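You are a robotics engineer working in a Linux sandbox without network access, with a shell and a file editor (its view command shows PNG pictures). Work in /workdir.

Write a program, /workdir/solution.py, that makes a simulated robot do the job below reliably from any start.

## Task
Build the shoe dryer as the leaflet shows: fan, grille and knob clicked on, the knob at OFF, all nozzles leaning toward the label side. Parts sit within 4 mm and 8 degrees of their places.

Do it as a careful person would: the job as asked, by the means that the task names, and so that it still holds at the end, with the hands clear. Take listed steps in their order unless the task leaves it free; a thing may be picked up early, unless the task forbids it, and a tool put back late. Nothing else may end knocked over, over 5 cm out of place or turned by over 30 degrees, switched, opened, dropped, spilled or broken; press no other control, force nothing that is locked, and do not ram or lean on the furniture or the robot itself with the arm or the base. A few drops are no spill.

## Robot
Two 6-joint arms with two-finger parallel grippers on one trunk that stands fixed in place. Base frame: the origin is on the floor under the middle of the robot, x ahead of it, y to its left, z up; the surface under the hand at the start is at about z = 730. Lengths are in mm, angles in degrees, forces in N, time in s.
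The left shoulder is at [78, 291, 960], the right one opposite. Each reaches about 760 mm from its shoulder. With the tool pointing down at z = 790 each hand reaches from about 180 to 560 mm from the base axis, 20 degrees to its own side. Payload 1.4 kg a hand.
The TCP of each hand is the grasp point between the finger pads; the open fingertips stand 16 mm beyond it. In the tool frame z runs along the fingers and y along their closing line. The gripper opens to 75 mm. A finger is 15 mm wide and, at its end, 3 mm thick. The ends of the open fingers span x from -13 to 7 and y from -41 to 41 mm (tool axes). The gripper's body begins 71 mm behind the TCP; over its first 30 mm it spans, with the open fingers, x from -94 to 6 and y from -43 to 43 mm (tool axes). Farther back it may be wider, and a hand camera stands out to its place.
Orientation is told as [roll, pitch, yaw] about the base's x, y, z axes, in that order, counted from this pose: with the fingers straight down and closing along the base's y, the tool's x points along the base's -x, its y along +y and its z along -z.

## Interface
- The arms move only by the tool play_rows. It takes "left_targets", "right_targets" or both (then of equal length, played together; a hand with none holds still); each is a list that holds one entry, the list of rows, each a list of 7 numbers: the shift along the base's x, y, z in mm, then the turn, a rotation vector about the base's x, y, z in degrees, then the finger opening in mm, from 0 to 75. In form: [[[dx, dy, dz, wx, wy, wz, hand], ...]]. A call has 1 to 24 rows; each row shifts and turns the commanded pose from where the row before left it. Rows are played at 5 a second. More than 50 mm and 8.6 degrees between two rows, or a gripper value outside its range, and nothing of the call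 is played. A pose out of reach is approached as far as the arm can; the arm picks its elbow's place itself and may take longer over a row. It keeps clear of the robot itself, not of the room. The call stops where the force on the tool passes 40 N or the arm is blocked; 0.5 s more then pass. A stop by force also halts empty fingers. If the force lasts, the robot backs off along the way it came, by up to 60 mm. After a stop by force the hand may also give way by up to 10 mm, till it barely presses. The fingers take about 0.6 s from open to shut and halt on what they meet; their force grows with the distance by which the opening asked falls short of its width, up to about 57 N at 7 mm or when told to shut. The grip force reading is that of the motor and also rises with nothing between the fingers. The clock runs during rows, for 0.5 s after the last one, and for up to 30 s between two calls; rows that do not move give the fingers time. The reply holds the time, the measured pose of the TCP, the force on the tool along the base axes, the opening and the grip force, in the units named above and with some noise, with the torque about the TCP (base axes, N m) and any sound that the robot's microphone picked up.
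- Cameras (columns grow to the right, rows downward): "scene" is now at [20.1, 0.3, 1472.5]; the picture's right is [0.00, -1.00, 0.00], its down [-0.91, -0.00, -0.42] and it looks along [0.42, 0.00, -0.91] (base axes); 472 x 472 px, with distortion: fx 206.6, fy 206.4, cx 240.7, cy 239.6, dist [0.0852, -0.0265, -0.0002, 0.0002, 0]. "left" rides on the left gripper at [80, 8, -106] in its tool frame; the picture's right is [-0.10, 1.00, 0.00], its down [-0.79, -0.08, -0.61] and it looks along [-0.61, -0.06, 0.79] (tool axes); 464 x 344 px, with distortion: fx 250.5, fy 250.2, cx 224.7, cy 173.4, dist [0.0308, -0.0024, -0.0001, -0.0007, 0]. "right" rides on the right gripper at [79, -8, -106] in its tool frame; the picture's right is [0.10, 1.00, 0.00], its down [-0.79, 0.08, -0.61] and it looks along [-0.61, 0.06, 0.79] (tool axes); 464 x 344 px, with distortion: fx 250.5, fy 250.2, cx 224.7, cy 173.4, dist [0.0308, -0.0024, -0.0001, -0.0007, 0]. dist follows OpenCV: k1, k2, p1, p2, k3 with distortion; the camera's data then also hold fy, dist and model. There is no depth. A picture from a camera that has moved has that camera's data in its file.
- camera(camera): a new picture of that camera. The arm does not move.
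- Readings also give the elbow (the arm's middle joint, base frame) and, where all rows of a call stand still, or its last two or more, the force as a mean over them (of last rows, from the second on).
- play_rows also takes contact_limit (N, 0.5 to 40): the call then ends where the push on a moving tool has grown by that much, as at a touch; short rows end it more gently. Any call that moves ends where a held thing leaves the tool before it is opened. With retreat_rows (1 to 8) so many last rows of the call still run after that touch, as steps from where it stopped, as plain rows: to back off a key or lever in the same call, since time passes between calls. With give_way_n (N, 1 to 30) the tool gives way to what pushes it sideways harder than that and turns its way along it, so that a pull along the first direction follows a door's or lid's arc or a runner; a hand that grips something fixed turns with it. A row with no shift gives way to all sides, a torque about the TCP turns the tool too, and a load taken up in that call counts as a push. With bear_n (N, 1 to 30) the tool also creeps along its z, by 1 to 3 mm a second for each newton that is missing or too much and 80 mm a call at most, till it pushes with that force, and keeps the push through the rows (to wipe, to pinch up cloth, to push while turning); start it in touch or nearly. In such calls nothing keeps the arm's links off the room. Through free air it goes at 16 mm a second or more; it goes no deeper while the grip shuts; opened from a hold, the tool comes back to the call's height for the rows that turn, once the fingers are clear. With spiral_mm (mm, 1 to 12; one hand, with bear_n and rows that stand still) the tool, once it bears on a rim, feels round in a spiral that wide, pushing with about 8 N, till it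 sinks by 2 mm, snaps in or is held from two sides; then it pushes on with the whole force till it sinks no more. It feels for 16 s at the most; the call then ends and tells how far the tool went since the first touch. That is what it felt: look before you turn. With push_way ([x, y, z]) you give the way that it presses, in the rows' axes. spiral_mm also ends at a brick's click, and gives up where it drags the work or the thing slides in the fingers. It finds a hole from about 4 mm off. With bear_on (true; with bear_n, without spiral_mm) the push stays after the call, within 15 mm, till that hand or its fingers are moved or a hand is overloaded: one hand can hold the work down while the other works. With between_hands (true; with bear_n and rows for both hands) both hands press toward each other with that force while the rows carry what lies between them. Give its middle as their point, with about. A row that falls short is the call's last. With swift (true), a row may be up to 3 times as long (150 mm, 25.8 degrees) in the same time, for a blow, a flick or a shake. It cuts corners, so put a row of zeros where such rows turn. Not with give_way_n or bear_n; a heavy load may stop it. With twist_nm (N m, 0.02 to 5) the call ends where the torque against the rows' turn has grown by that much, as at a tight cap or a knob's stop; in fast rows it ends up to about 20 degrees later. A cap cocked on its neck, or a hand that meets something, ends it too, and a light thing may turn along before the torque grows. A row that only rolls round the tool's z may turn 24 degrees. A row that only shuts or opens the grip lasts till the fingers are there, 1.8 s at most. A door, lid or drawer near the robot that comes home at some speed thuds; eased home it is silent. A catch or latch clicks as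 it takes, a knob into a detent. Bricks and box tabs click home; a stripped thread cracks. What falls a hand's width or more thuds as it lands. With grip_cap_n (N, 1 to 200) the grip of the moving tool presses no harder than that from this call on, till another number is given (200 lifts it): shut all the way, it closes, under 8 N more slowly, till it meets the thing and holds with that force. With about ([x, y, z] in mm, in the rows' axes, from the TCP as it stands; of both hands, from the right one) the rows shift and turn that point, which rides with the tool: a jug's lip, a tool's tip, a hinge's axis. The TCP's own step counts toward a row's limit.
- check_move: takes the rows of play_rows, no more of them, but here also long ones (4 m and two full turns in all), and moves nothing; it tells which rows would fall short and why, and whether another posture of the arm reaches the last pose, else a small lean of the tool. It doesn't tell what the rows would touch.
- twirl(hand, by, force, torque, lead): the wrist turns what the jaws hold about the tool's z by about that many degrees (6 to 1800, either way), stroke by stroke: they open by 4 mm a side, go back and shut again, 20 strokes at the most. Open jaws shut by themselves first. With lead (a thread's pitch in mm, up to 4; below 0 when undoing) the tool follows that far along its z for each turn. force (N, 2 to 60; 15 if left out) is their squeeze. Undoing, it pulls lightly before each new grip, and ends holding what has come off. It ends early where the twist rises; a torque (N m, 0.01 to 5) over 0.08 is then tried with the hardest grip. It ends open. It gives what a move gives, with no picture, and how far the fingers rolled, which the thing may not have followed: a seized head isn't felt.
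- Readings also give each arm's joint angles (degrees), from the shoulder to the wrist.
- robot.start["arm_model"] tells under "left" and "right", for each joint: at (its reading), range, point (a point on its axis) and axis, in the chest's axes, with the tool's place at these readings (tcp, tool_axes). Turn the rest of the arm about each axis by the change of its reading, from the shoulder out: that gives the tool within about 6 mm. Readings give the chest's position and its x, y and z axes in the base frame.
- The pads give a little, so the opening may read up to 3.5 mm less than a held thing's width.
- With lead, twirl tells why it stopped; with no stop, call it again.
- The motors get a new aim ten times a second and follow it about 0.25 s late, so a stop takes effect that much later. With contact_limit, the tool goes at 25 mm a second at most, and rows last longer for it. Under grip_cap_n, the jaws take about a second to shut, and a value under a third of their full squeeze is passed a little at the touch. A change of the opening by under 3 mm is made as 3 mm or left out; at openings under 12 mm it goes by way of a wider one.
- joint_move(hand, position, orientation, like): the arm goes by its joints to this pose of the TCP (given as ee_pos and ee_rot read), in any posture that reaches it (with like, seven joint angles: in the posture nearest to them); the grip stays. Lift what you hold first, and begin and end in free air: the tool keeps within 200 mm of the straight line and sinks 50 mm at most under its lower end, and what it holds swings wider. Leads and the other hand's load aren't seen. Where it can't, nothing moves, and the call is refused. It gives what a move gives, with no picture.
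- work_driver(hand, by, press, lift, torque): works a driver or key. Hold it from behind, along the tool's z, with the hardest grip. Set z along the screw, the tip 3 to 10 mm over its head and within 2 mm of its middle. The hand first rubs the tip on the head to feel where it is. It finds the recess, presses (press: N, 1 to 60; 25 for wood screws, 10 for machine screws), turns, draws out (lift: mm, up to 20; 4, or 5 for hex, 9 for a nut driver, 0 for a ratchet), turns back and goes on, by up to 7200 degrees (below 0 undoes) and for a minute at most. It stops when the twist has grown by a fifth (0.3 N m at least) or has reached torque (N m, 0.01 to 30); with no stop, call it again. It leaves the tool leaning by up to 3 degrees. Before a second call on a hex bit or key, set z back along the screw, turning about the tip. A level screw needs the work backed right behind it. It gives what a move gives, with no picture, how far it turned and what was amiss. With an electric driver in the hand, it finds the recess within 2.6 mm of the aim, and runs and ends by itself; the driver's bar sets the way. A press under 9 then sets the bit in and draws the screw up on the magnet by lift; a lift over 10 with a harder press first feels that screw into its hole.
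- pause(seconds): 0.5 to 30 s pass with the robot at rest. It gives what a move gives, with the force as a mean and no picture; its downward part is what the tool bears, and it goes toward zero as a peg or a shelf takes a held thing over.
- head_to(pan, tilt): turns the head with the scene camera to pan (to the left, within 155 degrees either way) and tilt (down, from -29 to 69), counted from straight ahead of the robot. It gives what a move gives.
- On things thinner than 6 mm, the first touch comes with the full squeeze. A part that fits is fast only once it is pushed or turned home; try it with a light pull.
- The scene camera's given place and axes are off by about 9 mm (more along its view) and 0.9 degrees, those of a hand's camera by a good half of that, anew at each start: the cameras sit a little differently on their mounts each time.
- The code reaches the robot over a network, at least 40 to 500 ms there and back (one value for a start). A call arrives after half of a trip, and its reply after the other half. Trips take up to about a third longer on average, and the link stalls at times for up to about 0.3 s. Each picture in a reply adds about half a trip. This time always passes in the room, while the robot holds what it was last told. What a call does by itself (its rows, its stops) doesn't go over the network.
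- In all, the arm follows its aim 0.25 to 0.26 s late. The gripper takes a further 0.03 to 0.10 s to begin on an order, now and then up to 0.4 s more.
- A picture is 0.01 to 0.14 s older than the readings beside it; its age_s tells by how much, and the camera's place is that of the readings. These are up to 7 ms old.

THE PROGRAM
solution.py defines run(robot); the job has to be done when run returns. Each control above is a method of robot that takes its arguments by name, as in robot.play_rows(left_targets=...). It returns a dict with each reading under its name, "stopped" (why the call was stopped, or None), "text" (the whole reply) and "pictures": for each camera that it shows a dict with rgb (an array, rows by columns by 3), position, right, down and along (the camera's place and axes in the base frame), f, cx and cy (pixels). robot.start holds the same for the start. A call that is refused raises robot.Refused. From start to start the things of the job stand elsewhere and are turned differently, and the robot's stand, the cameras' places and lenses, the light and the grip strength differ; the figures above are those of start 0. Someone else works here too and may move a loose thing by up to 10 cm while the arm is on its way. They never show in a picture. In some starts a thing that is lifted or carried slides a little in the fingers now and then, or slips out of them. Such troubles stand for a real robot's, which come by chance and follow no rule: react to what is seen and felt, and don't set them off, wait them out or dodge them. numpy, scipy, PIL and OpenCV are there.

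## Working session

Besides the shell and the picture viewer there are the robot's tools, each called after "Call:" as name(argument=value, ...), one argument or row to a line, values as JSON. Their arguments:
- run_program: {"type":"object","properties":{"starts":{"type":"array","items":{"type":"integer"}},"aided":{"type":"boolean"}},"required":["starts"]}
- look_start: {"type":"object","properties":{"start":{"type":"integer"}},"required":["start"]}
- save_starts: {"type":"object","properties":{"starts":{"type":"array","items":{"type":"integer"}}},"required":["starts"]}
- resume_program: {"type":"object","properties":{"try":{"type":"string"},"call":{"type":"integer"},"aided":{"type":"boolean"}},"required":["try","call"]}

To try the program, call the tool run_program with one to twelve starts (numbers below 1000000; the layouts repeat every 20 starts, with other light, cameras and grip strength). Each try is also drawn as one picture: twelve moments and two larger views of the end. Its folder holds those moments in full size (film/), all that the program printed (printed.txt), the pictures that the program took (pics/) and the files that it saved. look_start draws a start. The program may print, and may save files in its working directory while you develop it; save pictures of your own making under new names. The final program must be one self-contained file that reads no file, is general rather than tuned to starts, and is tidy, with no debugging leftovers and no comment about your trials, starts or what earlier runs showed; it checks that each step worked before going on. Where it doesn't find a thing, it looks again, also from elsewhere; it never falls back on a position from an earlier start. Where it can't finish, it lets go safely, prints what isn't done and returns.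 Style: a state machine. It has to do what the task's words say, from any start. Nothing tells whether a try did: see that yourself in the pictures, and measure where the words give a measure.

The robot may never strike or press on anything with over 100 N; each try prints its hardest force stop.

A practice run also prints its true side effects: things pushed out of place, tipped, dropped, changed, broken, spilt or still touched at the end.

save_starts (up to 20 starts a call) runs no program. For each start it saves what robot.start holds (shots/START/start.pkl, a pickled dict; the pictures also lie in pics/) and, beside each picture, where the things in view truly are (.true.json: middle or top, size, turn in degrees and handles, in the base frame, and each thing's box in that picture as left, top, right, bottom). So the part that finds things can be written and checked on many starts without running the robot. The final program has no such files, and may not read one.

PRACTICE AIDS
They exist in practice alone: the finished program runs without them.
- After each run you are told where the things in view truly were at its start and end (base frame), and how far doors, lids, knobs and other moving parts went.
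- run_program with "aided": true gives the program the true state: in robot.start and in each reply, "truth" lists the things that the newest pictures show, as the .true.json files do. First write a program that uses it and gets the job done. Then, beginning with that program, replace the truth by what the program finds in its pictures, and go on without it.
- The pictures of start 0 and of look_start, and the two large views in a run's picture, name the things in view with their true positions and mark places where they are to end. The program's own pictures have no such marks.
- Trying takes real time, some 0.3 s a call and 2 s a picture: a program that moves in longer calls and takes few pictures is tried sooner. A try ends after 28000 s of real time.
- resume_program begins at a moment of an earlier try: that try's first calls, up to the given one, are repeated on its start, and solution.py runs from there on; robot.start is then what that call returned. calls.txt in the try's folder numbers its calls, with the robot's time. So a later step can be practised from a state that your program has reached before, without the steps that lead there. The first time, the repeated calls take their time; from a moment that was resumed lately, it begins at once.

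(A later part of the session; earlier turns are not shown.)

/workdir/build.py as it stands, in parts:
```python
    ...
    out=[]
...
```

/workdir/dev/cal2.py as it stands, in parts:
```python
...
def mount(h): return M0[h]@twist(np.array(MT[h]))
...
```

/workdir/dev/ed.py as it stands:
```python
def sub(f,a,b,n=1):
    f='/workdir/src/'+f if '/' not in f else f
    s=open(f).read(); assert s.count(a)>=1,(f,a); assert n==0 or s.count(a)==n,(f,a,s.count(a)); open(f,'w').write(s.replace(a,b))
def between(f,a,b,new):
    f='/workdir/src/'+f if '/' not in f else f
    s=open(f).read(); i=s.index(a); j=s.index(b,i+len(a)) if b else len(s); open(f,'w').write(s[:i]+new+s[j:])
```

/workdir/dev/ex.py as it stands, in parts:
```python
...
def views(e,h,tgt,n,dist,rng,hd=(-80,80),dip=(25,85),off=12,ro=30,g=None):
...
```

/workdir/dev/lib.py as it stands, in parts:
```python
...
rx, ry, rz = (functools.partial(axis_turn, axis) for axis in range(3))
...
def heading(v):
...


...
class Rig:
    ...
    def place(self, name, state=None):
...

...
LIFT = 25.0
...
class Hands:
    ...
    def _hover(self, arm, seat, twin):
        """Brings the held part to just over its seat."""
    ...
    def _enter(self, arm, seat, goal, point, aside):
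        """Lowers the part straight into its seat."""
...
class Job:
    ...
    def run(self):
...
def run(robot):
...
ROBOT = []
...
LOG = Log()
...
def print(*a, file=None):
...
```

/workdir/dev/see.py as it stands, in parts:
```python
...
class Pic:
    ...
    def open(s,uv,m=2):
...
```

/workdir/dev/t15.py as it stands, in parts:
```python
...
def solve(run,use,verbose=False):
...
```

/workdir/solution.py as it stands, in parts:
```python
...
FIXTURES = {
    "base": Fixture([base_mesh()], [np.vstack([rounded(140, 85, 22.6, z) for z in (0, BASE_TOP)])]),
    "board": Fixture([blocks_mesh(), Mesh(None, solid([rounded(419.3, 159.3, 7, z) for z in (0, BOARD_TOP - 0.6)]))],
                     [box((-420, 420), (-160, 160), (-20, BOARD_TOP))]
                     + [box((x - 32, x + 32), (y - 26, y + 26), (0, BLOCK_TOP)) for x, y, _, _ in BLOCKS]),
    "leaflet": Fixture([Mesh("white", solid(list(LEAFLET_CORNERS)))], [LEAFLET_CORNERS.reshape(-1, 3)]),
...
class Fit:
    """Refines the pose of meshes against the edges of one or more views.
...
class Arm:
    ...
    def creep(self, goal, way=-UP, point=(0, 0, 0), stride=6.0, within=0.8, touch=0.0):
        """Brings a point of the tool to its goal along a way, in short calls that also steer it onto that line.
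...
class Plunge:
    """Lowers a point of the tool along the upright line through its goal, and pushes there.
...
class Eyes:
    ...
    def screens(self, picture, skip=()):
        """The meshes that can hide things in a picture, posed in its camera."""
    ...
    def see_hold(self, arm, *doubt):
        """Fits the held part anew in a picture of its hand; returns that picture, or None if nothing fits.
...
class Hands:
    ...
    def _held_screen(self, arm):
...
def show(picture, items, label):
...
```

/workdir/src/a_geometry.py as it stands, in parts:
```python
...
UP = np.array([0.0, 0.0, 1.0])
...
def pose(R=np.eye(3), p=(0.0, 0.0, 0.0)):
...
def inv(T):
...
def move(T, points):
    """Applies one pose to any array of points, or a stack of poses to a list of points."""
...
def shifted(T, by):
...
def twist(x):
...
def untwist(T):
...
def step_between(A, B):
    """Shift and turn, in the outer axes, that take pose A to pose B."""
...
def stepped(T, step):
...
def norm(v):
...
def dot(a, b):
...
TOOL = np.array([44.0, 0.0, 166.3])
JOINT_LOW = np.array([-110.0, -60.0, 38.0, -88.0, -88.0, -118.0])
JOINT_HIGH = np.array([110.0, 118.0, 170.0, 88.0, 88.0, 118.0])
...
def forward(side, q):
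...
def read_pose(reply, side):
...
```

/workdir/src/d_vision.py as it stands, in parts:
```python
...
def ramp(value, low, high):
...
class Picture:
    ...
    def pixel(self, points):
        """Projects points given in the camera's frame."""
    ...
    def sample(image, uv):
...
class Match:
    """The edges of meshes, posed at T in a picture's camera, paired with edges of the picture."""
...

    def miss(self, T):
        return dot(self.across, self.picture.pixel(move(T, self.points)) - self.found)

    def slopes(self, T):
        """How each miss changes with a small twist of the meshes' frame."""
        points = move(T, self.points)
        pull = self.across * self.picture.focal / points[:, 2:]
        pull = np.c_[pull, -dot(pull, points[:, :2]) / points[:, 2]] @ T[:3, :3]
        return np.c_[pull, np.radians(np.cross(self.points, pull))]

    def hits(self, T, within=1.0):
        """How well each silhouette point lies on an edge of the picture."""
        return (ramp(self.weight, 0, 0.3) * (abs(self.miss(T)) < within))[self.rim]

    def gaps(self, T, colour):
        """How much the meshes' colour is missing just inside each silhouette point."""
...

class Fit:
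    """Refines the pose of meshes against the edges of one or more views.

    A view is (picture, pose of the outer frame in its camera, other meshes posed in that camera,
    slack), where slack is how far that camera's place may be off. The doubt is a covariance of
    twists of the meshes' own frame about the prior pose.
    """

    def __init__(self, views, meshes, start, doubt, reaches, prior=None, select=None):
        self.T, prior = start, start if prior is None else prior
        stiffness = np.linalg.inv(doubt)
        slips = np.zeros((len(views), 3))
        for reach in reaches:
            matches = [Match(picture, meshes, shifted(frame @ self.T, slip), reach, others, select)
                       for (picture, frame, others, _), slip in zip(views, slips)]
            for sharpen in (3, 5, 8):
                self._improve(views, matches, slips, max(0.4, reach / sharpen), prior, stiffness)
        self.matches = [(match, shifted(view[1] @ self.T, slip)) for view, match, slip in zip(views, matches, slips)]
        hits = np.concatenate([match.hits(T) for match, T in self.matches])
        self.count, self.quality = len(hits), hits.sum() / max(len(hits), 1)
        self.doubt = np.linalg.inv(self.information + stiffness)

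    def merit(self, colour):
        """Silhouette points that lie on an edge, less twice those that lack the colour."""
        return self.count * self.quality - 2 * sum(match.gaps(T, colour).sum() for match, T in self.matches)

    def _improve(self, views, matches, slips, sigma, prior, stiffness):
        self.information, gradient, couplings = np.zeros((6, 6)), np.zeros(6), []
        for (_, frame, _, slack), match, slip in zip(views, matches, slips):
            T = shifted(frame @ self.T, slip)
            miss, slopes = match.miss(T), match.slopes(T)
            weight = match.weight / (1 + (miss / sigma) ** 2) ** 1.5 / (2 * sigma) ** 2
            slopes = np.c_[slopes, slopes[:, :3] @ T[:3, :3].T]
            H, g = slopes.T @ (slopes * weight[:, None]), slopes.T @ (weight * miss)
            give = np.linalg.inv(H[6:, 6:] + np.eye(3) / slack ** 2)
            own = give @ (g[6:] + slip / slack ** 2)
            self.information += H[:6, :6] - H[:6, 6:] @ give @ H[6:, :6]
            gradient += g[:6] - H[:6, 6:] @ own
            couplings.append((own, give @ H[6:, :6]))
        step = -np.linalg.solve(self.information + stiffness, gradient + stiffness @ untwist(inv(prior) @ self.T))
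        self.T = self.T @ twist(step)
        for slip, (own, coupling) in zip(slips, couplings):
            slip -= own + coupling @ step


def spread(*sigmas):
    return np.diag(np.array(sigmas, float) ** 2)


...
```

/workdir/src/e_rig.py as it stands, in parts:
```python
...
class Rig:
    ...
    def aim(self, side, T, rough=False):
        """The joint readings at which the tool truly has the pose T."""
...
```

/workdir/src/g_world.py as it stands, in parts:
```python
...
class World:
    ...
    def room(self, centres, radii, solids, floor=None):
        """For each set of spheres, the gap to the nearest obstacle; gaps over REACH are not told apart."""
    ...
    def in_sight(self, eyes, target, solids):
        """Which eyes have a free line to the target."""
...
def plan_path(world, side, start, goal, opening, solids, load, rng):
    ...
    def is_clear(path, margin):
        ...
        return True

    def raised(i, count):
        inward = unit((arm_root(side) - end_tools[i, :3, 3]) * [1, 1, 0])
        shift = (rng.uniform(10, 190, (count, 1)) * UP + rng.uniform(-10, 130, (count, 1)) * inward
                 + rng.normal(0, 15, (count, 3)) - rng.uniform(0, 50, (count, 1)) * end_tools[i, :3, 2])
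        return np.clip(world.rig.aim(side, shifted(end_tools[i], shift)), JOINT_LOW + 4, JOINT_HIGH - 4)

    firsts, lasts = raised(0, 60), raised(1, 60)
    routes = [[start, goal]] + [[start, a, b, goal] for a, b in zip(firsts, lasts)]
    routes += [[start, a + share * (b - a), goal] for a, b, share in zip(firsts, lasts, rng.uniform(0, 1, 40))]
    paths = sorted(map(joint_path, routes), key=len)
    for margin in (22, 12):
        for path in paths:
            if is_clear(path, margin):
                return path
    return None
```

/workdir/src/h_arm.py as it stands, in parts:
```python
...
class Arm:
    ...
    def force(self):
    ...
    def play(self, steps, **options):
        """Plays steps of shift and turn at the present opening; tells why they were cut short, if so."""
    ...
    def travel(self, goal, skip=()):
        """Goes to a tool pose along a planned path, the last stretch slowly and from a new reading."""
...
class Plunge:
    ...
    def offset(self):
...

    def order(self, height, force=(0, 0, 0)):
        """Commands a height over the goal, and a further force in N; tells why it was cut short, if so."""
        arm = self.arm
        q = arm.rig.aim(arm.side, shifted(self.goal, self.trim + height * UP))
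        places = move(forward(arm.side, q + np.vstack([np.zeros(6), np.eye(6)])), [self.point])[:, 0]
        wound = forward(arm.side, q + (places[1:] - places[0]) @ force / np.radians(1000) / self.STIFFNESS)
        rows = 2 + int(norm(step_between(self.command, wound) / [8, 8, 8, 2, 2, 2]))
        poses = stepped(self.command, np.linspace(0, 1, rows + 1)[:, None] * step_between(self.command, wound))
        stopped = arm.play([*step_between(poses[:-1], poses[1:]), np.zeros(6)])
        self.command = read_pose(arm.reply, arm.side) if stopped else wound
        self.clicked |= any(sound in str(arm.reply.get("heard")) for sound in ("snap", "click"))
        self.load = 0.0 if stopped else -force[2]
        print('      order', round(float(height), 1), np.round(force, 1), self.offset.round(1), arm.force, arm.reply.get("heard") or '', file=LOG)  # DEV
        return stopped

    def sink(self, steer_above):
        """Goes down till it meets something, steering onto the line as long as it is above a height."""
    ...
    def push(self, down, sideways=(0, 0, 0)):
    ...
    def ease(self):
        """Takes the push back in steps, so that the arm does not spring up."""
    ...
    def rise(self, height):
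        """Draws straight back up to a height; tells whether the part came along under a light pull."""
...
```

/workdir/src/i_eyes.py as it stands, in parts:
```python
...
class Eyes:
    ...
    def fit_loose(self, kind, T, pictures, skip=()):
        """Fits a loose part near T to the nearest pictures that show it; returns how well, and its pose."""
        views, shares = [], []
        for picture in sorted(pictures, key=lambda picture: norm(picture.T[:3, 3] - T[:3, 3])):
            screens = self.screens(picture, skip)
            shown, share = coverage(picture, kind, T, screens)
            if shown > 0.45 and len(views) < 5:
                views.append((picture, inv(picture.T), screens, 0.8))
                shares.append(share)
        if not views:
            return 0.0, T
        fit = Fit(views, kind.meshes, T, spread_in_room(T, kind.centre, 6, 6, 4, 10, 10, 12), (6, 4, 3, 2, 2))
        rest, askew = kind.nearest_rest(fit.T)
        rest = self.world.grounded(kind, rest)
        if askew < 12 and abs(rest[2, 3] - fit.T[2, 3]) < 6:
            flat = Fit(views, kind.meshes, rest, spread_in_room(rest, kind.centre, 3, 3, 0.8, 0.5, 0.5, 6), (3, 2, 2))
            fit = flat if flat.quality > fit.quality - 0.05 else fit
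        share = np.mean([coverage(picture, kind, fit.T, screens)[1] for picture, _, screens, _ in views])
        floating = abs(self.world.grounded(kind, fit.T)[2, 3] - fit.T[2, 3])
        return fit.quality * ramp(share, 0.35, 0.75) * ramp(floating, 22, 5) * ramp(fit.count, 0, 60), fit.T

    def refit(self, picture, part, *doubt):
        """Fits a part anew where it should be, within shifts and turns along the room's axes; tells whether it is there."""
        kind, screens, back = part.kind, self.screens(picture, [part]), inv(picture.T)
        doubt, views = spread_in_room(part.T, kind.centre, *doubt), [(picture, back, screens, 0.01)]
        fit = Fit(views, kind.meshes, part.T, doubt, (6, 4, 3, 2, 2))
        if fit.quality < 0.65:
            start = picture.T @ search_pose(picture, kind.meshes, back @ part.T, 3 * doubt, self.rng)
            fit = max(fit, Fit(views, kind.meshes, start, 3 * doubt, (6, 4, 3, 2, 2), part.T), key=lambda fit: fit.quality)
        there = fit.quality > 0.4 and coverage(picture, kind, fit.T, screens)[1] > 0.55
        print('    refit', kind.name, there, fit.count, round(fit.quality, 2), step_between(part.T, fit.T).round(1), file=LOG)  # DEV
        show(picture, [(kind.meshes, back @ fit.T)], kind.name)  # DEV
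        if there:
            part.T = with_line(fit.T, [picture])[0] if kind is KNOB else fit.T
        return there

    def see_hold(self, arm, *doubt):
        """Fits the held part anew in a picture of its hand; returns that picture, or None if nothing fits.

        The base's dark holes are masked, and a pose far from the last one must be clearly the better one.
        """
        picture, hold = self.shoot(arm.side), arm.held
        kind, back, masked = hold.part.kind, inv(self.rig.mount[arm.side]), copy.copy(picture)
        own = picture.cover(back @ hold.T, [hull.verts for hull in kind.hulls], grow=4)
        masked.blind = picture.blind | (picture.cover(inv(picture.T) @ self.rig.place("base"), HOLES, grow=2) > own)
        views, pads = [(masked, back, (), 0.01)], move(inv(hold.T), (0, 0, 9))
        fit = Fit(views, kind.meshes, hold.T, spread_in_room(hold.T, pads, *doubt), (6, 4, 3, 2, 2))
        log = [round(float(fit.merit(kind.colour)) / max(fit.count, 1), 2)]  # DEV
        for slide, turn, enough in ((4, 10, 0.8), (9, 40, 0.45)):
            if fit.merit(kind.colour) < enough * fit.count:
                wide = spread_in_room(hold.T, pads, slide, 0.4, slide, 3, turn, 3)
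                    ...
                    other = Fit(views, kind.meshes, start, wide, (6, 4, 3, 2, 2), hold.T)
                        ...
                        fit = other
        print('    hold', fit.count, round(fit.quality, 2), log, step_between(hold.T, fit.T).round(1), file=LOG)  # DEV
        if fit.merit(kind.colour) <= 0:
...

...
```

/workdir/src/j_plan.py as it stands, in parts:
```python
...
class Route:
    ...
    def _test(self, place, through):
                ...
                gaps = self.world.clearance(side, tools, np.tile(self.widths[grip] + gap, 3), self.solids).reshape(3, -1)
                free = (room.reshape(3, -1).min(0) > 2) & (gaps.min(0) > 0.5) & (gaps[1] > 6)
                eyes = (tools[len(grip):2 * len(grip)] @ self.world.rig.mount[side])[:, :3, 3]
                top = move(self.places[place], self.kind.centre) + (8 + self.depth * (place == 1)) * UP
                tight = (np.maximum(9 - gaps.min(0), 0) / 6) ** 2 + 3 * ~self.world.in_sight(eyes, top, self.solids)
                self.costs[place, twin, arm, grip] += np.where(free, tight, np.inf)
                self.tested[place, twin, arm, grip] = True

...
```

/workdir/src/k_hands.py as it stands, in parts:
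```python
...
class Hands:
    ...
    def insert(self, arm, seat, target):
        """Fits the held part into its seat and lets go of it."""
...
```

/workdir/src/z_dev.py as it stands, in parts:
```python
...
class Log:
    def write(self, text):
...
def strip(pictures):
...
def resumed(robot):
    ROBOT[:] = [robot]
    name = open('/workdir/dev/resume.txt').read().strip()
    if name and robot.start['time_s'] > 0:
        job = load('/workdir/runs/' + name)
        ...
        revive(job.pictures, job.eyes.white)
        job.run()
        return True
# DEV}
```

```bash
cd /workdir; cat > /tmp/e.py <<'E'
import sys; sys.path.insert(0,'/workdir/dev')
from ed import *
between('d_vision.py','    def miss(self, T):','    def slopes(','''    def miss(self, T, swell=0.0):
        """Pixels by which the edges lie beyond the picture's, with the silhouette swollen by so many."""
        return dot(self.across, self.picture.pixel(move(T, self.points)) - self.found) + swell * self.rim

''')
between('d_vision.py','    def hits(self','class Fit:','''    def hits(self, T, swell=0.0):
        """How well each silhouette point lies on an edge of the picture."""
        return (ramp(self.weight, 0, 0.3) * (abs(self.miss(T, swell)) < 1))[self.rim]

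    def tones(self, T, colour):
        """How much of a colour there is just inside each silhouette point."""
        inside = self.picture.pixel(move(T, self.points[self.rim])) - 2.5 * self.across[self.rim]
        return self.picture.sample(self.picture.tones[colour], inside[None])[0] if len(inside) else np.zeros(0)


''')
between('d_vision.py','class Fit:','def spread(','''class Fit:
    """Refines the pose of meshes against the edges of one or more views.

    A view is (picture, pose of the outer frame in its camera, other meshes posed in that camera,
    slack), where slack is how far that camera's place may be off. Blur may also swell or shrink
    each silhouette a little. The doubt is a covariance of twists of the meshes' own frame about
    the prior pose.
    """

    SWELL = 0.4

    def __init__(self, views, meshes, start, doubt, reaches=(6, 4, 3, 2, 2), prior=None, select=None):
        self.T, prior = start, start if prior is None else prior
        stiffness = np.linalg.inv(doubt)
        slips = np.zeros((len(views), 4))
        for reach in reaches:
            matches = [Match(picture, meshes, shifted(frame @ self.T, slip[:3]), reach, others, select)
                       for (picture, frame, others, _), slip in zip(views, slips)]
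            for sharpen in (3, 5, 8):
                self._improve(views, matches, slips, max(0.4, reach / sharpen), prior, stiffness)
        self.matches = [(match, shifted(view[1] @ self.T, slip[:3]), slip[3]) for view, match, slip in zip(views, matches, slips)]
        self.hits = np.concatenate([match.hits(T, swell) for match, T, swell in self.matches])
        self.count, self.quality = len(self.hits), self.hits.sum() / max(len(self.hits), 1)
        self.doubt = np.linalg.inv(self.information + stiffness)

    def merit(self, colour):
        """Silhouette points that lie on an edge, less those that neither do nor have the colour."""
        tones = np.concatenate([match.tones(T, colour) for match, T, _ in self.matches])
        return np.sum(self.hits - 1.5 * (1 - self.hits) * (1 - tones))

    def _improve(self, views, matches, slips, sigma, prior, stiffness):
        self.information, gradient, couplings = np.zeros((6, 6)), np.zeros(6), []
        for (_, frame, _, slack), match, slip in zip(views, matches, slips):
            T, tight = shifted(frame @ self.T, slip[:3]), np.array([slack, slack, slack, self.SWELL]) ** -2
            miss, slopes = match.miss(T, slip[3]), match.slopes(T)
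            weight = match.weight / (1 + (miss / sigma) ** 2) ** 1.5 / (2 * sigma) ** 2
            slopes = np.c_[slopes, slopes[:, :3] @ T[:3, :3].T, match.rim]
            H, g = slopes.T @ (slopes * weight[:, None]), slopes.T @ (weight * miss)
            give = np.linalg.inv(H[6:, 6:] + np.diag(tight))
            own = give @ (g[6:] + slip * tight)
            self.information += H[:6, :6] - H[:6, 6:] @ give @ H[6:, :6]
            gradient += g[:6] - H[:6, 6:] @ own
            couplings.append((own, give @ H[6:, :6]))
        step = -np.linalg.solve(self.information + stiffness, gradient + stiffness @ untwist(inv(prior) @ self.T))
        self.T = self.T @ twist(step)
        for slip, (own, coupling) in zip(slips, couplings):
            slip -= own + coupling @ step


''')
for f in ('i_eyes.py','k_hands.py'):
    s=open('/workdir/src/'+f).read().replace(', (6, 4, 3, 2, 2), ',', prior=').replace(', (6, 4, 3, 2, 2))',')');open('/workdir/src/'+f,'w').write(s)
sub('i_eyes.py',"log, step_between(hold.T, fit.T).round(1),","log, step_between(hold.T, fit.T).round(1), round(fit.matches[0][2], 2),")
sub('i_eyes.py',"round(fit.quality, 2), step_between(part.T, fit.T).round(1),","round(fit.quality, 2), step_between(part.T, fit.T).round(1), round(fit.matches[0][2], 2),")
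sub('a_geometry.py','-60.0, 38.0,','-60.0, 33.0,')
sub('j_plan.py','''                free = (room.reshape(3, -1).min(0) > 2) & (gaps.min(0) > 0.5) & (gaps[1] > 6)
''','''                room = room.reshape(3, -1).min(0)
                free = (room > 1) & (gaps.min(0) > 0.5) & (gaps[1] > 6)
''')
sub('j_plan.py','''                tight = (np.maximum(9 - gaps.min(0), 0) / 6) ** 2 + 3 * ~self.world.in_sight(eyes, top, self.solids)
''','''                tight = 2.2 * ramp(gaps.min(0), 9, 0) ** 2 + 3 * ramp(room, 10, 1) + 3 * ~self.world.in_sight(eyes, top, self.solids)
''')
between('g_world.py','    firsts, lasts = raised(0, 60)',None,'''    for margins in ((22, 12), (16, 9), (12, 6), (9, 4)):
        firsts, lasts = raised(0, 60), raised(1, 60)
        routes = [[start, goal]] + [[start, a, b, goal] for a, b in zip(firsts, lasts)]
        routes += [[start, a + share * (b - a), goal] for a, b, share in zip(firsts, lasts, rng.uniform(0, 1, 40))]
        for margin, path in itertools.product(margins, sorted(map(joint_path, routes), key=len)):
            if is_clear(path, margin):
                return path
    return None
''')
between('h_arm.py','    def order(self','        self.clicked |=','''    def _wound(self, offset, force):
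        """The command that puts the point at an offset from its goal and pushes there with a force in N."""
        arm = self.arm
        q = arm.rig.aim(arm.side, shifted(self.goal, self.trim + offset))
        places = move(forward(arm.side, q + np.vstack([np.zeros(6), np.eye(6)])), [self.point])[:, 0]
        return forward(arm.side, q + (places[1:] - places[0]) @ force / np.radians(1000) / self.STIFFNESS)

    def order(self, height, force=(0, 0, 0), further=()):
        """Commands a height over the goal and a force, then further commands; tells why it was cut short, if so."""
        arm, step = self.arm, step_between(self.command, self._wound(height * UP, force))
        poses = stepped(self.command, np.linspace(0, 1, 3 + int(norm(step / [8, 8, 8, 2, 2, 2])))[:, None] * step)
        poses = np.array([*poses, *further])
        stopped = arm.play([*step_between(poses[:-1], poses[1:]), np.zeros(6)])
        self.command = read_pose(arm.reply, arm.side) if stopped else poses[-1]
''')
sub('z_dev.py','''    name = open('/workdir/dev/resume.txt').read().strip()
''','''    name, *more = open('/workdir/dev/resume.txt').read().split() or ['']
''')
sub('z_dev.py','''        job.run()
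        return True''','''        if more:
            exec(open('/workdir/dev/' + more[0]).read(), dict(globals(), job=job))
        else:
            job.run()
        return True''')
E
python3 /tmp/e.py; grep -n "Fit(" src/*.py | cut -c1-190; grep -n "\.hits(\|\.miss(" src/*.py | cut -c1-150; sed -n 108,175p src/e_rig.py
```

```text
src/e_rig.py:117:        fit = Fit([(picture, np.eye(4), (), 0.03) for picture in bare], fingers, start, doubt,
src/e_rig.py:149:        fit = Fit([(picture, np.eye(4), others, 0.01)], meshes, start, doubt, (6, 4, 3, 2, 2), T)
src/i_eyes.py:69:        fit = Fit(views, kind.meshes, T, spread_in_room(T, kind.centre, 6, 6, 4, 10, 10, 12))
src/i_eyes.py:73:            flat = Fit(views, kind.meshes, rest, spread_in_room(rest, kind.centre, 3, 3, 0.8, 0.5, 0.5, 6), (3, 2, 2))
src/i_eyes.py:83:        fit = Fit(views, kind.meshes, part.T, doubt)
src/i_eyes.py:86:            fit = max(fit, Fit(views, kind.meshes, start, 3 * doubt, prior=part.T), key=lambda fit: fit.quality)
src/i_eyes.py:104:        fit = Fit(views, kind.meshes, hold.T, spread_in_room(hold.T, pads, *doubt))
src/i_eyes.py:110:                    other = Fit(views, kind.meshes, start, wide, prior=hold.T)
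src/k_hands.py:130:            fit = Fit(views, tube.kind.meshes, tube.T, spread_in_room(tube.T, tube.kind.centre, 1.2, 1.2, 0.6, 1, 1, 1))
src/d_vision.py:154:        return (ramp(self.weight, 0, 0.3) * (abs(self.miss(T, swell)) < 1))[self.rim]
src/d_vision.py:183:        self.hits = np.concatenate([match.hits(T, swell) for match, T, swell in self.matches])
src/d_vision.py:196:            miss, slopes = match.miss(T, slip[3]), match.slopes(T)
src/z_dev.py:12:        for u, o in zip(uv, (abs(M.miss(T)) < 1) & (M.weight > .15)):

    def fit_mount(self, side, pictures, rng=None):
        """Finds where a hand's camera sits from the fingers in its pictures; with rng, from scratch."""
        opening = round(float(np.median([picture.opening for picture in pictures])), 1)
        fingers, bare = [finger_mesh(opening)], [copy.copy(picture) for picture in pictures]
        for picture in bare:
            picture.blind = np.zeros_like(picture.blind)
        told, doubt = inv(self.told_mount[side]), spread(6, 4, 7, 0.4, 0.4, 0.4)
        start = search_pose(bare[0], fingers, told, doubt, rng) if rng else inv(self.mount[side])
        fit = Fit([(picture, np.eye(4), (), 0.03) for picture in bare], fingers, start, doubt,
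                  (6, 4, 3, 2), told, finger_outline(opening))
        if fit.quality > 0.5:
            self.mount[side] = inv(fit.T)
        return fit.quality > 0.5

    def drift(self, picture):
        """Lets the wandering offsets fade as the arm has moved to this picture's posture."""
        if picture.camera in SIDE:
            where = slice(self.ARM[picture.camera].stop - 6, self.ARM[picture.camera].stop)
            kept = min(self._memory(picture.camera, picture.joints), 0.97)
            self.state[where] *= kept
            self.doubt[where, :] *= kept
            self.doubt[:, where] *= kept
            self.doubt[where, where] += (1 - kept ** 2) * spread(*WANDER)
            self.last_joints[picture.camera] = picture.joints

    def observe(self, picture, name, others, rng):
        """Learns from a fixture in a picture. Tells whether it was where expected, or None if out of view."""
        states = self.state + np.vstack([np.zeros(self.SIZE), 0.01 * np.eye(self.SIZE)])
        seen = inv(self.camera(picture, states)) @ self.place(name, states)
        slopes = untwist(inv(seen[0]) @ seen[1:]).T / 0.01
        coarse = 3 if picture.camera == "scene" or name == "leaflet" else 1
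        meshes, T = FIXTURES[name].meshes, seen[0]
        sample = Match(picture, meshes[:1], T, 2, others, spacing=6)
        if len(sample.points) < 20:
            return None
        noise = spread_about(sample.points.mean(0), *coarse * np.array([0.3, 0.3, 0.4, 0.1, 0.1, 0.07]))
        doubt = slopes @ self.doubt @ slopes.T + noise
        pull = sample.slopes(T)
        blur = np.sqrt(np.percentile(dot(pull @ doubt, pull), 90))
        start = search_pose(picture, meshes[:1], T, 2 * doubt, rng) if blur > 1.5 else T
        fit = Fit([(picture, np.eye(4), others, 0.01)], meshes, start, doubt, (6, 4, 3, 2, 2), T)
        change = untwist(inv(T) @ fit.T)
        surprise = change @ np.linalg.solve(doubt, change)
        self.note = name, fit.count, *np.round([fit.quality, surprise, blur], 2).tolist()  # DEV
        if fit.count < 30:
            return None
        if fit.quality < 0.45 or surprise > 45:
            return False
        gain = self.doubt @ slopes.T @ np.linalg.inv(doubt)
        self.state += gain @ change
        self.doubt -= gain @ (doubt - fit.doubt) @ gain.T
        self.doubt = (self.doubt + self.doubt.T) / 2
        return True


# ---------------------------------------------------------------- the table seen from above

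PLAN_STEP = 4.0
PLAN_X = np.arange(100, 1000, PLAN_STEP)
PLAN_Y = np.arange(-760, 760, PLAN_STEP)


def plan_points(z):
    x, y = np.meshgrid(PLAN_X, PLAN_Y, indexing="ij")
    return np.dstack([x, y, z + 0 * x])
```

```bash
cd /workdir; cat > /tmp/e.py <<'E'
import sys; sys.path.insert(0,'/workdir/dev')
from ed import *
between('h_arm.py','    def order(self','    def sink(','''    def _play(self, commands):
        arm, step = self.arm, step_between(self.command, commands[0])
        lead_in = stepped(self.command, np.linspace(0, 1, 3 + int(norm(step / [8, 8, 8, 2, 2, 2])))[:, None] * step)
        poses = np.array([*lead_in, *commands[1:]])
        stopped = arm.play([*step_between(poses[:-1], poses[1:]), np.zeros(6)])
        self.command = read_pose(arm.reply, arm.side) if stopped else poses[-1]
        self.clicked |= any(sound in str(arm.reply.get("heard")) for sound in ("snap", "click"))
        return stopped

    def order(self, height, force=(0, 0, 0)):
        """Commands a height over the goal, and a further force in N; tells why it was cut short, if so."""
        stopped = self._play([self._wound(height * UP, force)])
        self.load = 0.0 if stopped else -force[2]
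        print('      order', round(float(height), 1), np.round(force, 1), self.offset.round(1), self.arm.force, self.arm.reply.get("heard") or '', file=LOG)  # DEV
        return stopped

    def stir(self, down, below, reach=6.0):
        """Circles in touch, pushing sideways ever harder, till it sinks below a height or has swept its reach."""
        rim, places, self.load = self.height, [], down
        for sector in range(45):
            ways = rz(120 * sector + np.arange(30, 121, 30))[..., 0]
            stopped = self._play([self._wound(rim * UP + sector / 10 * way, (1 + sector / 14) * way - down * UP) for way in ways])
            places.append(self.offset[:2])
            print('      stir', sector, self.offset.round(1), self.arm.force, file=LOG)  # DEV
            if stopped or self.height < below or norm(places[-3:] - np.mean(places[-3:], 0)).min() > reach:
                break
        self.trim[:2] += np.mean(places[-3:], 0) if self.height >= below else self.offset[:2] - ways[-1, :2] * 1.5
        return self.height < below

''')
E
python3 /tmp/e.py; python3 build.py dev; cat > dev/x1.py <<'E'
arm,seat,hands=job.busy_arm,job.seat,job.hands
target=job.leg.target
twin = inv(job.rig.place("base") @ seat.T) @ target
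arm.travel(shifted(target, (seat.depth + LIFT) * UP) @ inv(arm.held.T))
for k,a in enumerate([(0,0),(0,0),(2.5,0),(0,2.5),(-2.5,0),(0,-2.5),(0,0),(3,3)]):
    goal, point = hands._hover(arm, seat, twin)
    view = rz(heading(move(goal, point) - (goal @ job.rig.mount[arm.side])[:3, 3]))
    aside=view@(*a,0)
    p = hands._enter(arm, seat, goal, point, aside)
    first=p.offset+aside;n=ROBOT[0].calls
    below=seat.catch-4
    ok=p.height<below or p.stir(4,below)
    n=ROBOT[0].calls-n
    if ok:
        p.push(4);p.push(5);p.push(6)
    p.ease()
    print('trial',a,'first',(first@view).round(1),'stirs',n,ok,'home',((p.offset+aside)@view).round(1))
    if not p.rise(seat.depth+6): print('stuck');break
E
echo 034_start11/state717.pkl x1.py > dev/resume.txt
```

```text
(no output)
```

Call:
resume_program(
  try="034_start11",
  call=717,
)

```text
start 11: the program ran to its end; ended at 1716 s after 264 calls; force stops 0; side effects: dryer tube0 is still touched; picture: runs/035_start11/film.png
truly, at the start (base frame, mm): white dryer base middle [485.0, -80.0, 775.0], turned -90.0 degrees; blue air filter middle [290.0, -41.0, 747.0], turned 175.0 degrees; short air tube middle [511.0, 158.0, 777.0], turned 15.0 degrees; small orange nozzle middle [444.0, 215.0, 771.0], turned -12.0 degrees; short air tube middle [606.0, -441.0, 767.0], turned 87.0 degrees; small orange nozzle middle [465.0, -299.0, 751.0], turned 66.0 degrees; long air tube middle [588.0, 167.0, 805.0], turned -92.0 degrees; large orange nozzle middle [409.0, 340.0, 770.0], turned 29.0 degrees; long air tube middle [487.0, -489.0, 805.0], turned -13.0 degrees; large orange nozzle middle [482.0, -375.0, 754.0], turned 98.0 degrees; black fan rotor middle [273.0, 87.0, 754.0], turned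 -137.0 degrees; grey fan grille middle [330.0, -132.0, 749.0], turned -90.0 degrees; black timer knob middle [330.0, -207.0, 748.0], turned -140.0 degrees; brown work board middle [430.0, -80.0, 744.0], turned -90.0 degrees
truly, at the end (base frame, mm): white dryer base middle [485.0, -80.0, 775.0], turned -90.0 degrees; blue air filter middle [446.0, -49.0, 807.0], turned -166.0 degrees; short air tube middle [440.0, 31.0, 844.0], turned -89.0 degrees; small orange nozzle middle [444.0, 215.0, 771.0], turned -12.0 degrees; short air tube middle [606.0, -441.0, 767.0], turned 87.0 degrees; small orange nozzle middle [466.0, -300.0, 751.0], turned 66.0 degrees; long air tube middle [529.0, -25.0, 849.0], turned -91.0 degrees; long air tube middle [530.0, -134.0, 849.0], turned -89.0 degrees; large orange nozzle middle [482.0, -375.0, 754.0], turned 98.0 degrees; grey fan grille middle [447.0, -48.0, 810.0], turned 165.0 degrees; black timer knob middle [443.0, -124.0, 809.0], turned -98.0 degrees; brown work board middle [430.0, -80.0, 744.0], turned -90.0 degrees; dryer leaflet middle [810.0, -80.0, 863.0], turned -90.0 degrees
trial (0, 0) first [ 1.6  0.8 15.8] stirs 11 True home [-1.4  0.5  0.8]
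trial (0, 0) first [ 1.3 -1.2 15.8] stirs 15 False home [ 7.1  0.1 16.2]
trial (2.5, 0) first [ 4.3  1.1 15.7] stirs 12 False home [ 1.   4.2 16. ]
trial (0, 2.5) first [-0.   1.7 15.6] stirs 2 True home [-2.6  0.6  0.5]
trial (-2.5, 0) first [-3.   0.9 -0.5] stirs 0 True home [-2.7  1.   0.7]
trial (0, -2.5) first [ 1.  -2.4 15.2] stirs 14 True home [-1.3  0.1  0.2]
trial (0, 0) first [ 1.4  0.1 15.4] stirs 13 True home [-1.7 -0.1  0.4]
trial (3, 3) first [ 2.1  0.5 15.7] stirs 13 True home [-2.2  0.3  0.3]
```

```bash
cd /workdir; grep -v "creep" runs/035_start11/log.txt | head -120 | cut -c1-120
```

```text
    hold 71 0.83 [0.83] [ 0.4  0.  -0.1  0.   0.5  0.1] -0.27
    base [(True, 'base', 182, 0.96, 2.48, 2.34)]
    shot 000 hover
    hold 73 0.75 [0.75, 0.75, 0.76] [ 0.2  0.1 -0.1 -0.1  0.1  0.2] -0.19
    base [(True, 'base', 172, 0.94, 2.81, 1.63)]
    shot 001 hover
      order 19.3 [0 0 0] [ 0.3  0.5 21.7] [-0.4  0.8 -0.5] 
      order 16.3 [0 0 0] [ 0.5 -0.6 17.1] [-0.6  0.1 -0.4] 
      order 13.3 [0 0 0] [ 1.4 -1.1 16.4] [ 5.1 -3.3  2.2] 
      order 16.4 [ 0.  0. -3.] [ 1.1 -1.3 16.1] [ 0.8 -0.9  3.7] 
      order 16.1 [ 0.  0. -5.] [ 0.6 -1.7 15.8] [-0.5  0.5  3.7] 
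      stir 0 [ 0.8 -0.5 15.9] [ 1.2 -1.   4.3]
      stir 1 [-1.1 -3.4 15.6] [-6.6  5.1  3.1]
      stir 2 [ 1.8 -0.8 15.8] [-6.1  3.   3. ]
      stir 3 [-0.8 -0.4 16.1] [ 3.7 -4.4  4.4]
      stir 4 [-1.6 -2.8 16. ] [-0.5  1.   3.7]
      stir 5 [ 1.  -0.7 16. ] [-1.6  0.6  4.4]
      stir 6 [-0.6  0.1 16.2] [ 3.8 -3.2  4.7]
      stir 7 [-1.9 -2.8 15.9] [-2.   2.5  2.5]
      stir 8 [ 7.9 -4.3 16.2] [ 1.3 -0.9  4.1]
      stir 9 [ 1.7  2.2 15.7] [ 2.6 -1.6  4.4]
      stir 10 [-0.4 -0.2  3.5] [ 3.8 -1.   0. ]
      order 3.5 [ 0.  0. -4.] [0.5 1.4 0.1] [ 1.1 -0.3  4.1] 
      order 0.1 [ 0.  0. -5.] [ 0.5  1.6 -0.2] [ 2.5 -1.1  6.4] 
      order -0.2 [ 0.  0. -6.] [ 0.9  2.4 -0.1] [ 2.3 -1.1  4.6] 
      order -0.1 [-0. -0. -1.] [0.6 1.4 0.8] [ 2.5 -0.8  2.3] 
trial (0, 0) first [ 1.6  0.8 15.8] stirs 11 True home [-1.4  0.5  0.8]
      order 4.8 [0 0 0] [0.8 1.7 4.9] [0.6 0.  0.1] 
      order 8.8 [0 0 0] [0.7 2.  6.2] [-0.4  0.9 -0.9] 
      order 12.8 [0 0 0] [0.7 1.9 8. ] [ 0.3  0.6 -1.2] 
      order 16.8 [0 0 0] [ 0.5  1.7 11.5] [ 0.7 -0.1 -0.6] 
      order 20.8 [0 0 0] [ 0.2  1.8 15.3] [ 0.6 -1.  -1.1] 
      order 24.8 [0 0 0] [-0.8  2.5 19.6] [ 0.7 -1.1 -1.3] 
      order 28.8 [0 0 0] [-1.1  2.7 23.5] [ 0.5  0.  -0.4] 
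    hold 72 0.78 [0.78, 0.79, 0.19] [-0.1 -0.1 -0.   0.1 -0.1  0.1] -0.21
    base [(True, 'base', 179, 0.91, 1.58, 1.01)]
    shot 002 hover
      order 19.8 [0 0 0] [-0.9  0.1 18.9] [ 1.2  0.  -0.2] 
      order 16.8 [0 0 0] [-0.3 -1.1 17.2] [ 1.8 -0.4 -0.1] 
      order 13.8 [0 0 0] [-0.6 -1.  16.5] [ 1.9 -1.2  1.6] 
      order 10.8 [0 0 0] [-0.4 -0.9 16.4] [ 2.7 -1.6  3.2] 
      order 16.4 [ 0.  0. -3.] [-0.4 -0.6 16.4] [-3.3  2.1 -0.4] 
      order 16.4 [ 0.  0. -5.] [-1.3 -1.2 15.8] [ 0.  -0.7  4.5] 
      stir 0 [-1.2  0.6 15.5] [-3.8  3.6  2.8]
      stir 1 [-2.3 -2.6 15.8] [-2.   3.3  5.1]
      stir 2 [ 0.6 -0.9 15.9] [-2.3  1.5  3.1]
      stir 3 [-0.9 -0.2 15.9] [ 0.2 -0.7  4.3]
      stir 4 [-1.9 -3.7 16.1] [ 5.  -2.5  4.8]
      stir 5 [ 0.3 -1.2 15.9] [-0.8 -0.8  4.5]
      stir 6 [-0.7  0.4 15.5] [ 1.9 -0.4  4.2]
      stir 7 [-1.9 -3.5 15.7] [-3.4  4.7  3.2]
      stir 8 [ 0.9 -0.7 16. ] [-0.8  0.5  4. ]
      stir 9 [-1.4  0.3 15.7] [ 2.8 -1.5  4.3]
      stir 10 [-4.6 -4.7 15.8] [-1.7  2.7  2.9]
      stir 11 [ 0.7 -1.6 15.7] [-1.7  0.5  3.9]
      stir 12 [-2.6  2.4 15.9] [-0.2  0.3  3.8]
      stir 13 [-6.5 -6.1 15.8] [0.6 2.1 4.2]
      stir 14 [  9.  -10.1  16.2] [ 0.2 -1.7  4.2]
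      order 16.2 [-0. -0. -1.] [-0.6 -7.1 16.2] [-1.3  0.2 -0.2] 
trial (0, 0) first [ 1.3 -1.2 15.8] stirs 15 False home [ 7.1  0.1 16.2]
      order 20.2 [0 0 0] [-2.2 -5.  17.8] [-0.4  0.9 -1. ] 
      order 24.2 [0 0 0] [-2.4 -5.2 20.7] [-1.4  0.8 -0.4] 
      order 28.2 [0 0 0] [-2.4 -5.1 24.2] [ 0.2  0.3 -1.3] 
    hold 71 0.81 [0.81] [ 0.1 -0.1 -0.   0.2  0.1  0.1] -0.23
    base [(True, 'base', 166, 0.93, 0.43, 1.1)]
    shot 003 hover
    hold 70 0.8 [0.8, 0.87, 0.14] [-0.  -0.   0.2  0.   0.1  0.1] -0.23
    base [(True, 'base', 174, 0.94, 5.97, 1.12)]
    shot 004 hover
      order 16.6 [0 0 0] [ 1.4 -1.2 18.9] [-0.2  1.   0.5] 
      order 13.6 [0 0 0] [ 2.2 -1.6 17.7] [0.4 0.2 0.4] 
      order 10.6 [0 0 0] [ 1.8 -1.  15.9] [ 0.7 -0.3  1.7] 
      order 7.6 [0 0 0] [ 1.6 -1.3 15.9] [1.5 0.5 1.9] 
      order 4.6 [0 0 0] [ 1.7 -1.4 15.8] [ 1.5 -1.2  4. ] 
      order 15.8 [ 0.  0. -3.] [ 1.5 -1.2 15.7] [-2.5  2.6  1. ] 
      order 15.7 [ 0.  0. -5.] [ 1.  -1.9 15.7] [ 5.1 -3.1  4.5] 
      stir 0 [ 1.3  0.4 15.6] [ 0.8 -0.5  2.9]
      stir 1 [-0.8 -2.3 15.6] [-1.5  2.3  2.7]
      stir 2 [ 2.1 -0.9 15.6] [ 0.3 -1.   4.4]
      stir 3 [ 0.5 -0.1 15.6] [ 2.9 -1.6  4.1]
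      stir 4 [-2.7 -1.7 15.7] [-2.3  2.5  2.2]
      stir 5 [ 1.8 -2.3 15.6] [-2.   1.1  3.6]
      stir 6 [ 0.4  0.6 15.6] [ 1.8 -1.5  4.4]
      stir 7 [-2.1 -4.  15.4] [-0.8  1.9  3.5]
      stir 8 [ 1.8 -2.4 15.7] [-0.9 -1.1  3.3]
      stir 9 [-2.5  3.8 15.5] [ 2.3 -1.4  3.9]
      stir 10 [-6.8 -4.9 15.4] [-5.6  6.4  1.8]
      stir 11 [13.9 -4.3 16.1] [ 3.3 -3.   4.1]
      order 16.1 [-0. -0. -1.] [ 4.4  1.1 16. ] [-1.2  1.2  1.1] 
trial (2.5, 0) first [ 4.3  1.1 15.7] stirs 12 False home [ 1.   4.2 16. ]
      order 20.0 [0 0 0] [ 2.5 -0.9 19.4] [ 1.1 -0.9 -0.6] 
      order 24.0 [0 0 0] [ 1.5  0.6 20.6] [ 0.3  0.  -0.8] 
      order 28.0 [0 0 0] [ 2.8 -1.  26.5] [-0.6  0.9 -1.3] 
    hold 68 0.76 [0.76, 0.76, 0.33] [-0.1 -0.1 -0.1  0.2 -0.1 -0. ] -0.17
    base [(True, 'base', 172, 0.91, 3.74, 1.14)]
    shot 005 hover
      order 20.4 [0 0 0] [ 1.7 -0.9 23.1] [ 1.1 -0.9 -0.3] 
      order 17.4 [0 0 0] [-0.  -0.1 18.2] [ 1.7 -1.8 -0.5] 
      order 14.4 [0 0 0] [-0.8  0.5 16.5] [ 2.1 -1.7  0.8] 
      order 11.4 [0 0 0] [-0.5  0.5 16.3] [ 1.8 -0.7  0.7] 
      order 8.4 [0 0 0] [-0.6  0.4 16.2] [ 0.9 -0.5  2.7] 
      order 16.2 [ 0.  0. -3.] [-0.7  0.6 16.2] [-0.4  0.6  1.2] 
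      order 16.2 [ 0.  0. -5.] [-0.8  0.1 15.6] [0.2 0.6 3.1] 
      stir 0 [-2.3  3.2 12.3] [ 3.2 -1.6  0.8]
      stir 1 [-2.9  0.3  7.3] [ 0.2 -0.1  1.6]
      order 7.3 [ 0.  0. -4.] [-2.3  2.7  0.3] [-2.1  2.8  1. ] 
      order 0.3 [ 0.  0. -5.] [-1.7  2.9  0.1] [ 2.3 -1.4  3.5] 
      order 0.1 [ 0.  0. -6.] [-2.   2.4 -0.2] [-0.2  0.2  5.4] 
      order -0.2 [-0. -0. -1.] [-1.7  2.8  0.5] [-0.3  0.1 -0.2] 
trial (0, 2.5) first [-0.   1.7 15.6] stirs 2 True home [-2.6  0.6  0.5]
      order 4.5 [0 0 0] [-1.8  2.3  4.2] [-1.2  0.6 -1.7] 
      order 8.5 [0 0 0] [-1.7  2.9  6.8] [-0.1  0.  -1.1] 
      order 12.5 [0 0 0] [-1.5  2.4 11. ] [0.3 0.9 0.2] 
      order 16.5 [0 0 0] [-1.8  3.  14.9] [-0.3 -0.2 -1.1] 
      order 20.5 [0 0 0] [-1.7  2.8 20. ] [ 7.1 -5.3 -0.3] 
      order 24.5 [0 0 0] [-3.3  4.  21.5] [-0.2  0.  -1.1] 
      order 28.5 [0 0 0] [-3.1  3.4 26. ] [-0.2  0.9 -0.5] 
    hold 70 0.77 [0.77, 0.75, 0.09] [-0.   0.  -0.1 -0.  -0.2  0.1] -0.16
    base [(True, 'base', 180, 0.94, 0.78, 1.41)]
    shot 006 hover
```

```bash
cd /workdir; for r in 031 033 034 035; do d=$(ls -d runs/${r}_*); echo $r $(stat -c %y $d/solution.py | cut -c12-19) $(ls -tr $d/state*.pkl $d/dbg* 2>/dev/null| head -1 | xargs stat -c %y | cut -c12-19) $(stat -c %y $d/log.txt | cut -c12-19) $(wc -l < $d/calls.txt); done; ls -l --time-style=full-iso -tr runs/034_start11/state*.pkl | awk '{print $7,$9}' | cut -c1-8,19- | awk 'NR%4==1'
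cat > dev/x2.py <<'E'
arm,seat,hands=job.busy_arm,job.seat,job.hands
target=job.leg.target
twin = inv(job.rig.place("base") @ seat.T) @ target
arm.travel(shifted(target, (seat.depth + LIFT) * UP) @ inv(arm.held.T))
def seen(tag):
    pic=job.eyes.see_hold(arm,.7,.3,.7,1,2,1);H=arm.held.T;back=inv(job.rig.mount[arm.side])
    B=inv(pic.T)@job.rig.place('base');scr=[hands._held_screen(arm),*job.eyes.screens(pic,['base'])]
    f=Fit([(pic,np.eye(4),scr,.01)],FIXTURES['base'].meshes,B,spread(3,3,3,1,1,1))
    rel=inv(f.T@seat.T@twin)@back@H
    Rr=(job.rig.place('base')@seat.T@twin)[:3,:3]
    print(tag,'read',((move(arm.tool,point)-move(goal,point))@view).round(1),'seen',(Rr@rel[:3,3]@view).round(1),(Rr@untwist(rel)[3:]@view).round(1),round(f.matches[0][2],2))
    show(pic,[(seat.kind.meshes,back@H),(FIXTURES['base'].meshes,f.T)],tag)
for k,a in enumerate([(-2,0),(-2.5,0.5),(0,0)]):
    goal, point = hands._hover(arm, seat, twin)
    view = rz(heading(move(goal, point) - (goal @ job.rig.mount[arm.side])[:3, 3]))
    seen('hover')
    aside=view@(*a,0);g=shifted(goal,aside)
    arm.creep(shifted(g, (seat.catch + 7) * UP), point=point);seen('over')
    p = Plunge(arm, g, point);p.sink(seat.catch + 3);seen('sunk');p.push(3);p.push(5);seen('5N');p.ease();seen('1N')
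    if not p.rise(seat.depth+6): print('stuck');break
    seen('risen')
E
echo 034_start11/state717.pkl x2.py > dev/resume.txt
```

```text
031 20:36:30 20:37:54 21:01:34 1074
033 21:59:41 21:59:43 22:07:04 522
034 22:09:40 22:09:43 22:41:43 1385
035 02:16:15 02:33:58 02:45:54 981
22:09:43 runs/034_start11/state141.pkl
22:13:18 runs/034_start11/state284.pkl
22:18:21 runs/034_start11/state483.pkl
22:22:54 runs/034_start11/state624.pkl
22:28:38 runs/034_start11/state824.pkl
22:34:36 runs/034_start11/state1048.pkl
22:36:16 runs/034_start11/state1130.pkl
22:38:13 runs/034_start11/state1218.pkl
22:39:55 runs/034_start11/state1303.pkl
```

Call:
resume_program(
  try="034_start11",
  call=717,
)

```text
start 11: the program ran to its end; ended at 1370 s after 89 calls; force stops 0; side effects: dryer tube0 is still touched; picture: runs/036_start11/film.png
truly, at the start (base frame, mm): white dryer base middle [485.0, -80.0, 775.0], turned -90.0 degrees; blue air filter middle [290.0, -41.0, 747.0], turned 175.0 degrees; short air tube middle [511.0, 158.0, 777.0], turned 15.0 degrees; small orange nozzle middle [444.0, 215.0, 771.0], turned -12.0 degrees; short air tube middle [606.0, -441.0, 767.0], turned 87.0 degrees; small orange nozzle middle [465.0, -299.0, 751.0], turned 66.0 degrees; long air tube middle [588.0, 167.0, 805.0], turned -92.0 degrees; large orange nozzle middle [409.0, 340.0, 770.0], turned 29.0 degrees; long air tube middle [487.0, -489.0, 805.0], turned -13.0 degrees; large orange nozzle middle [482.0, -375.0, 754.0], turned 98.0 degrees; black fan rotor middle [273.0, 87.0, 754.0], turned -137.0 degrees; grey fan grille middle [330.0, -132.0, 749.0], turned -90.0 degrees; black timer knob middle [330.0, -207.0, 748.0], turned -140.0 degrees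; brown work board middle [430.0, -80.0, 744.0], turned -90.0 degrees
truly, at the end (base frame, mm): white dryer base middle [485.0, -80.0, 775.0], turned -90.0 degrees; blue air filter middle [447.0, -49.0, 807.0], turned -166.0 degrees; short air tube middle [444.0, 28.0, 848.0], turned -89.0 degrees; small orange nozzle middle [444.0, 215.0, 771.0], turned -12.0 degrees; short air tube middle [606.0, -441.0, 767.0], turned 87.0 degrees; small orange nozzle middle [465.0, -300.0, 751.0], turned 66.0 degrees; long air tube middle [529.0, -25.0, 849.0], turned -91.0 degrees; long air tube middle [531.0, -134.0, 849.0], turned -89.0 degrees; large orange nozzle middle [482.0, -375.0, 754.0], turned 98.0 degrees; grey fan grille middle [447.0, -48.0, 810.0], turned 165.0 degrees; black timer knob middle [443.0, -124.0, 809.0], turned -98.0 degrees; brown work board middle [430.0, -80.0, 744.0], turned -90.0 degrees; dryer leaflet middle [810.0, -80.0, 863.0], turned -90.0 degrees
hover read [ 0.7  0.8 21.1] seen [ 1.8 -0.4 21.3] [ 0.3  1.1 -0.3] -0.07
over read [-1.7  0.2 20.6] seen [ 1.  -1.7 20.6] [-0.1  0.3 -0.5] -0.09
sunk read [-2.  -0.1 16.4] seen [ 0.7 -1.9 16.5] [-0.1  0.3 -0.6] -0.1
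5N read [-1.9 -0.6 15.8] seen [ 0.7 -2.  16.3] [ 0.1  0.1 -0.7] -0.1
1N read [-1.7 -0.7 16.2] seen [ 0.7 -2.2 16.4] [-0.1  0.2 -0.6] -0.08
risen read [-1.5 -0.3 23.2] seen [ 0.8 -2.1 23.2] [-0.3  0.2 -0.6] -0.09
hover read [-0.9 -0.6 23.1] seen [ 0.7 -2.  23.4] [-0.2  0.2 -0.8] -0.08
over read [-2.8  0.7 23.4] seen [-0.4 -1.4 23.5] [-0.2  0.1 -0.8] -0.09
sunk read [-3.3  1.9  0.3] seen [-0.2  0.2  0.8] [ 0.7 -0.3 -0.6] -0.12
5N read [-3.   1.4 -0.1] seen [-0.3  0.2  0.9] [ 0.6 -0.3 -0.5] -0.11
1N read [-2.8  1.4  0.4] seen [0.9 0.1 0.5] [ 0.7 -0.9 -0.4] -0.13
risen read [-4.9 -0.9 23.3] seen [-2.5 -2.7 22.7] [-0.5  0.3 -0.5] -0.12
hover read [-4.3 -1.2 23. ] seen [-2.5 -2.7 22.8] [-0.4  0.5 -0.7] -0.1
over read [ 0.1 -0.2 21.7] seen [ 0.  -0.9 21.8] [-0.   0.1  0. ] -0.09
sunk read [ 0.1  0.9 -0.2] seen [0.4 0.2 0.8] [ 0.8 -0.3  0. ] -0.14
5N read [ 0.1  0.5 -0.4] seen [ 8.1 -0.7  1.5] [-1.  -5.3  0.1] -0.15
1N read [-0.4  0.8  0.1] seen [ 8.4 -1.2  1.6] [-1.5 -5.5  0.1] -0.12
risen read [-0.9 -0.2 26.4] seen [ 7.4 -2.3 27.6] [-2.4 -4.8 -0. ] -0.09
```

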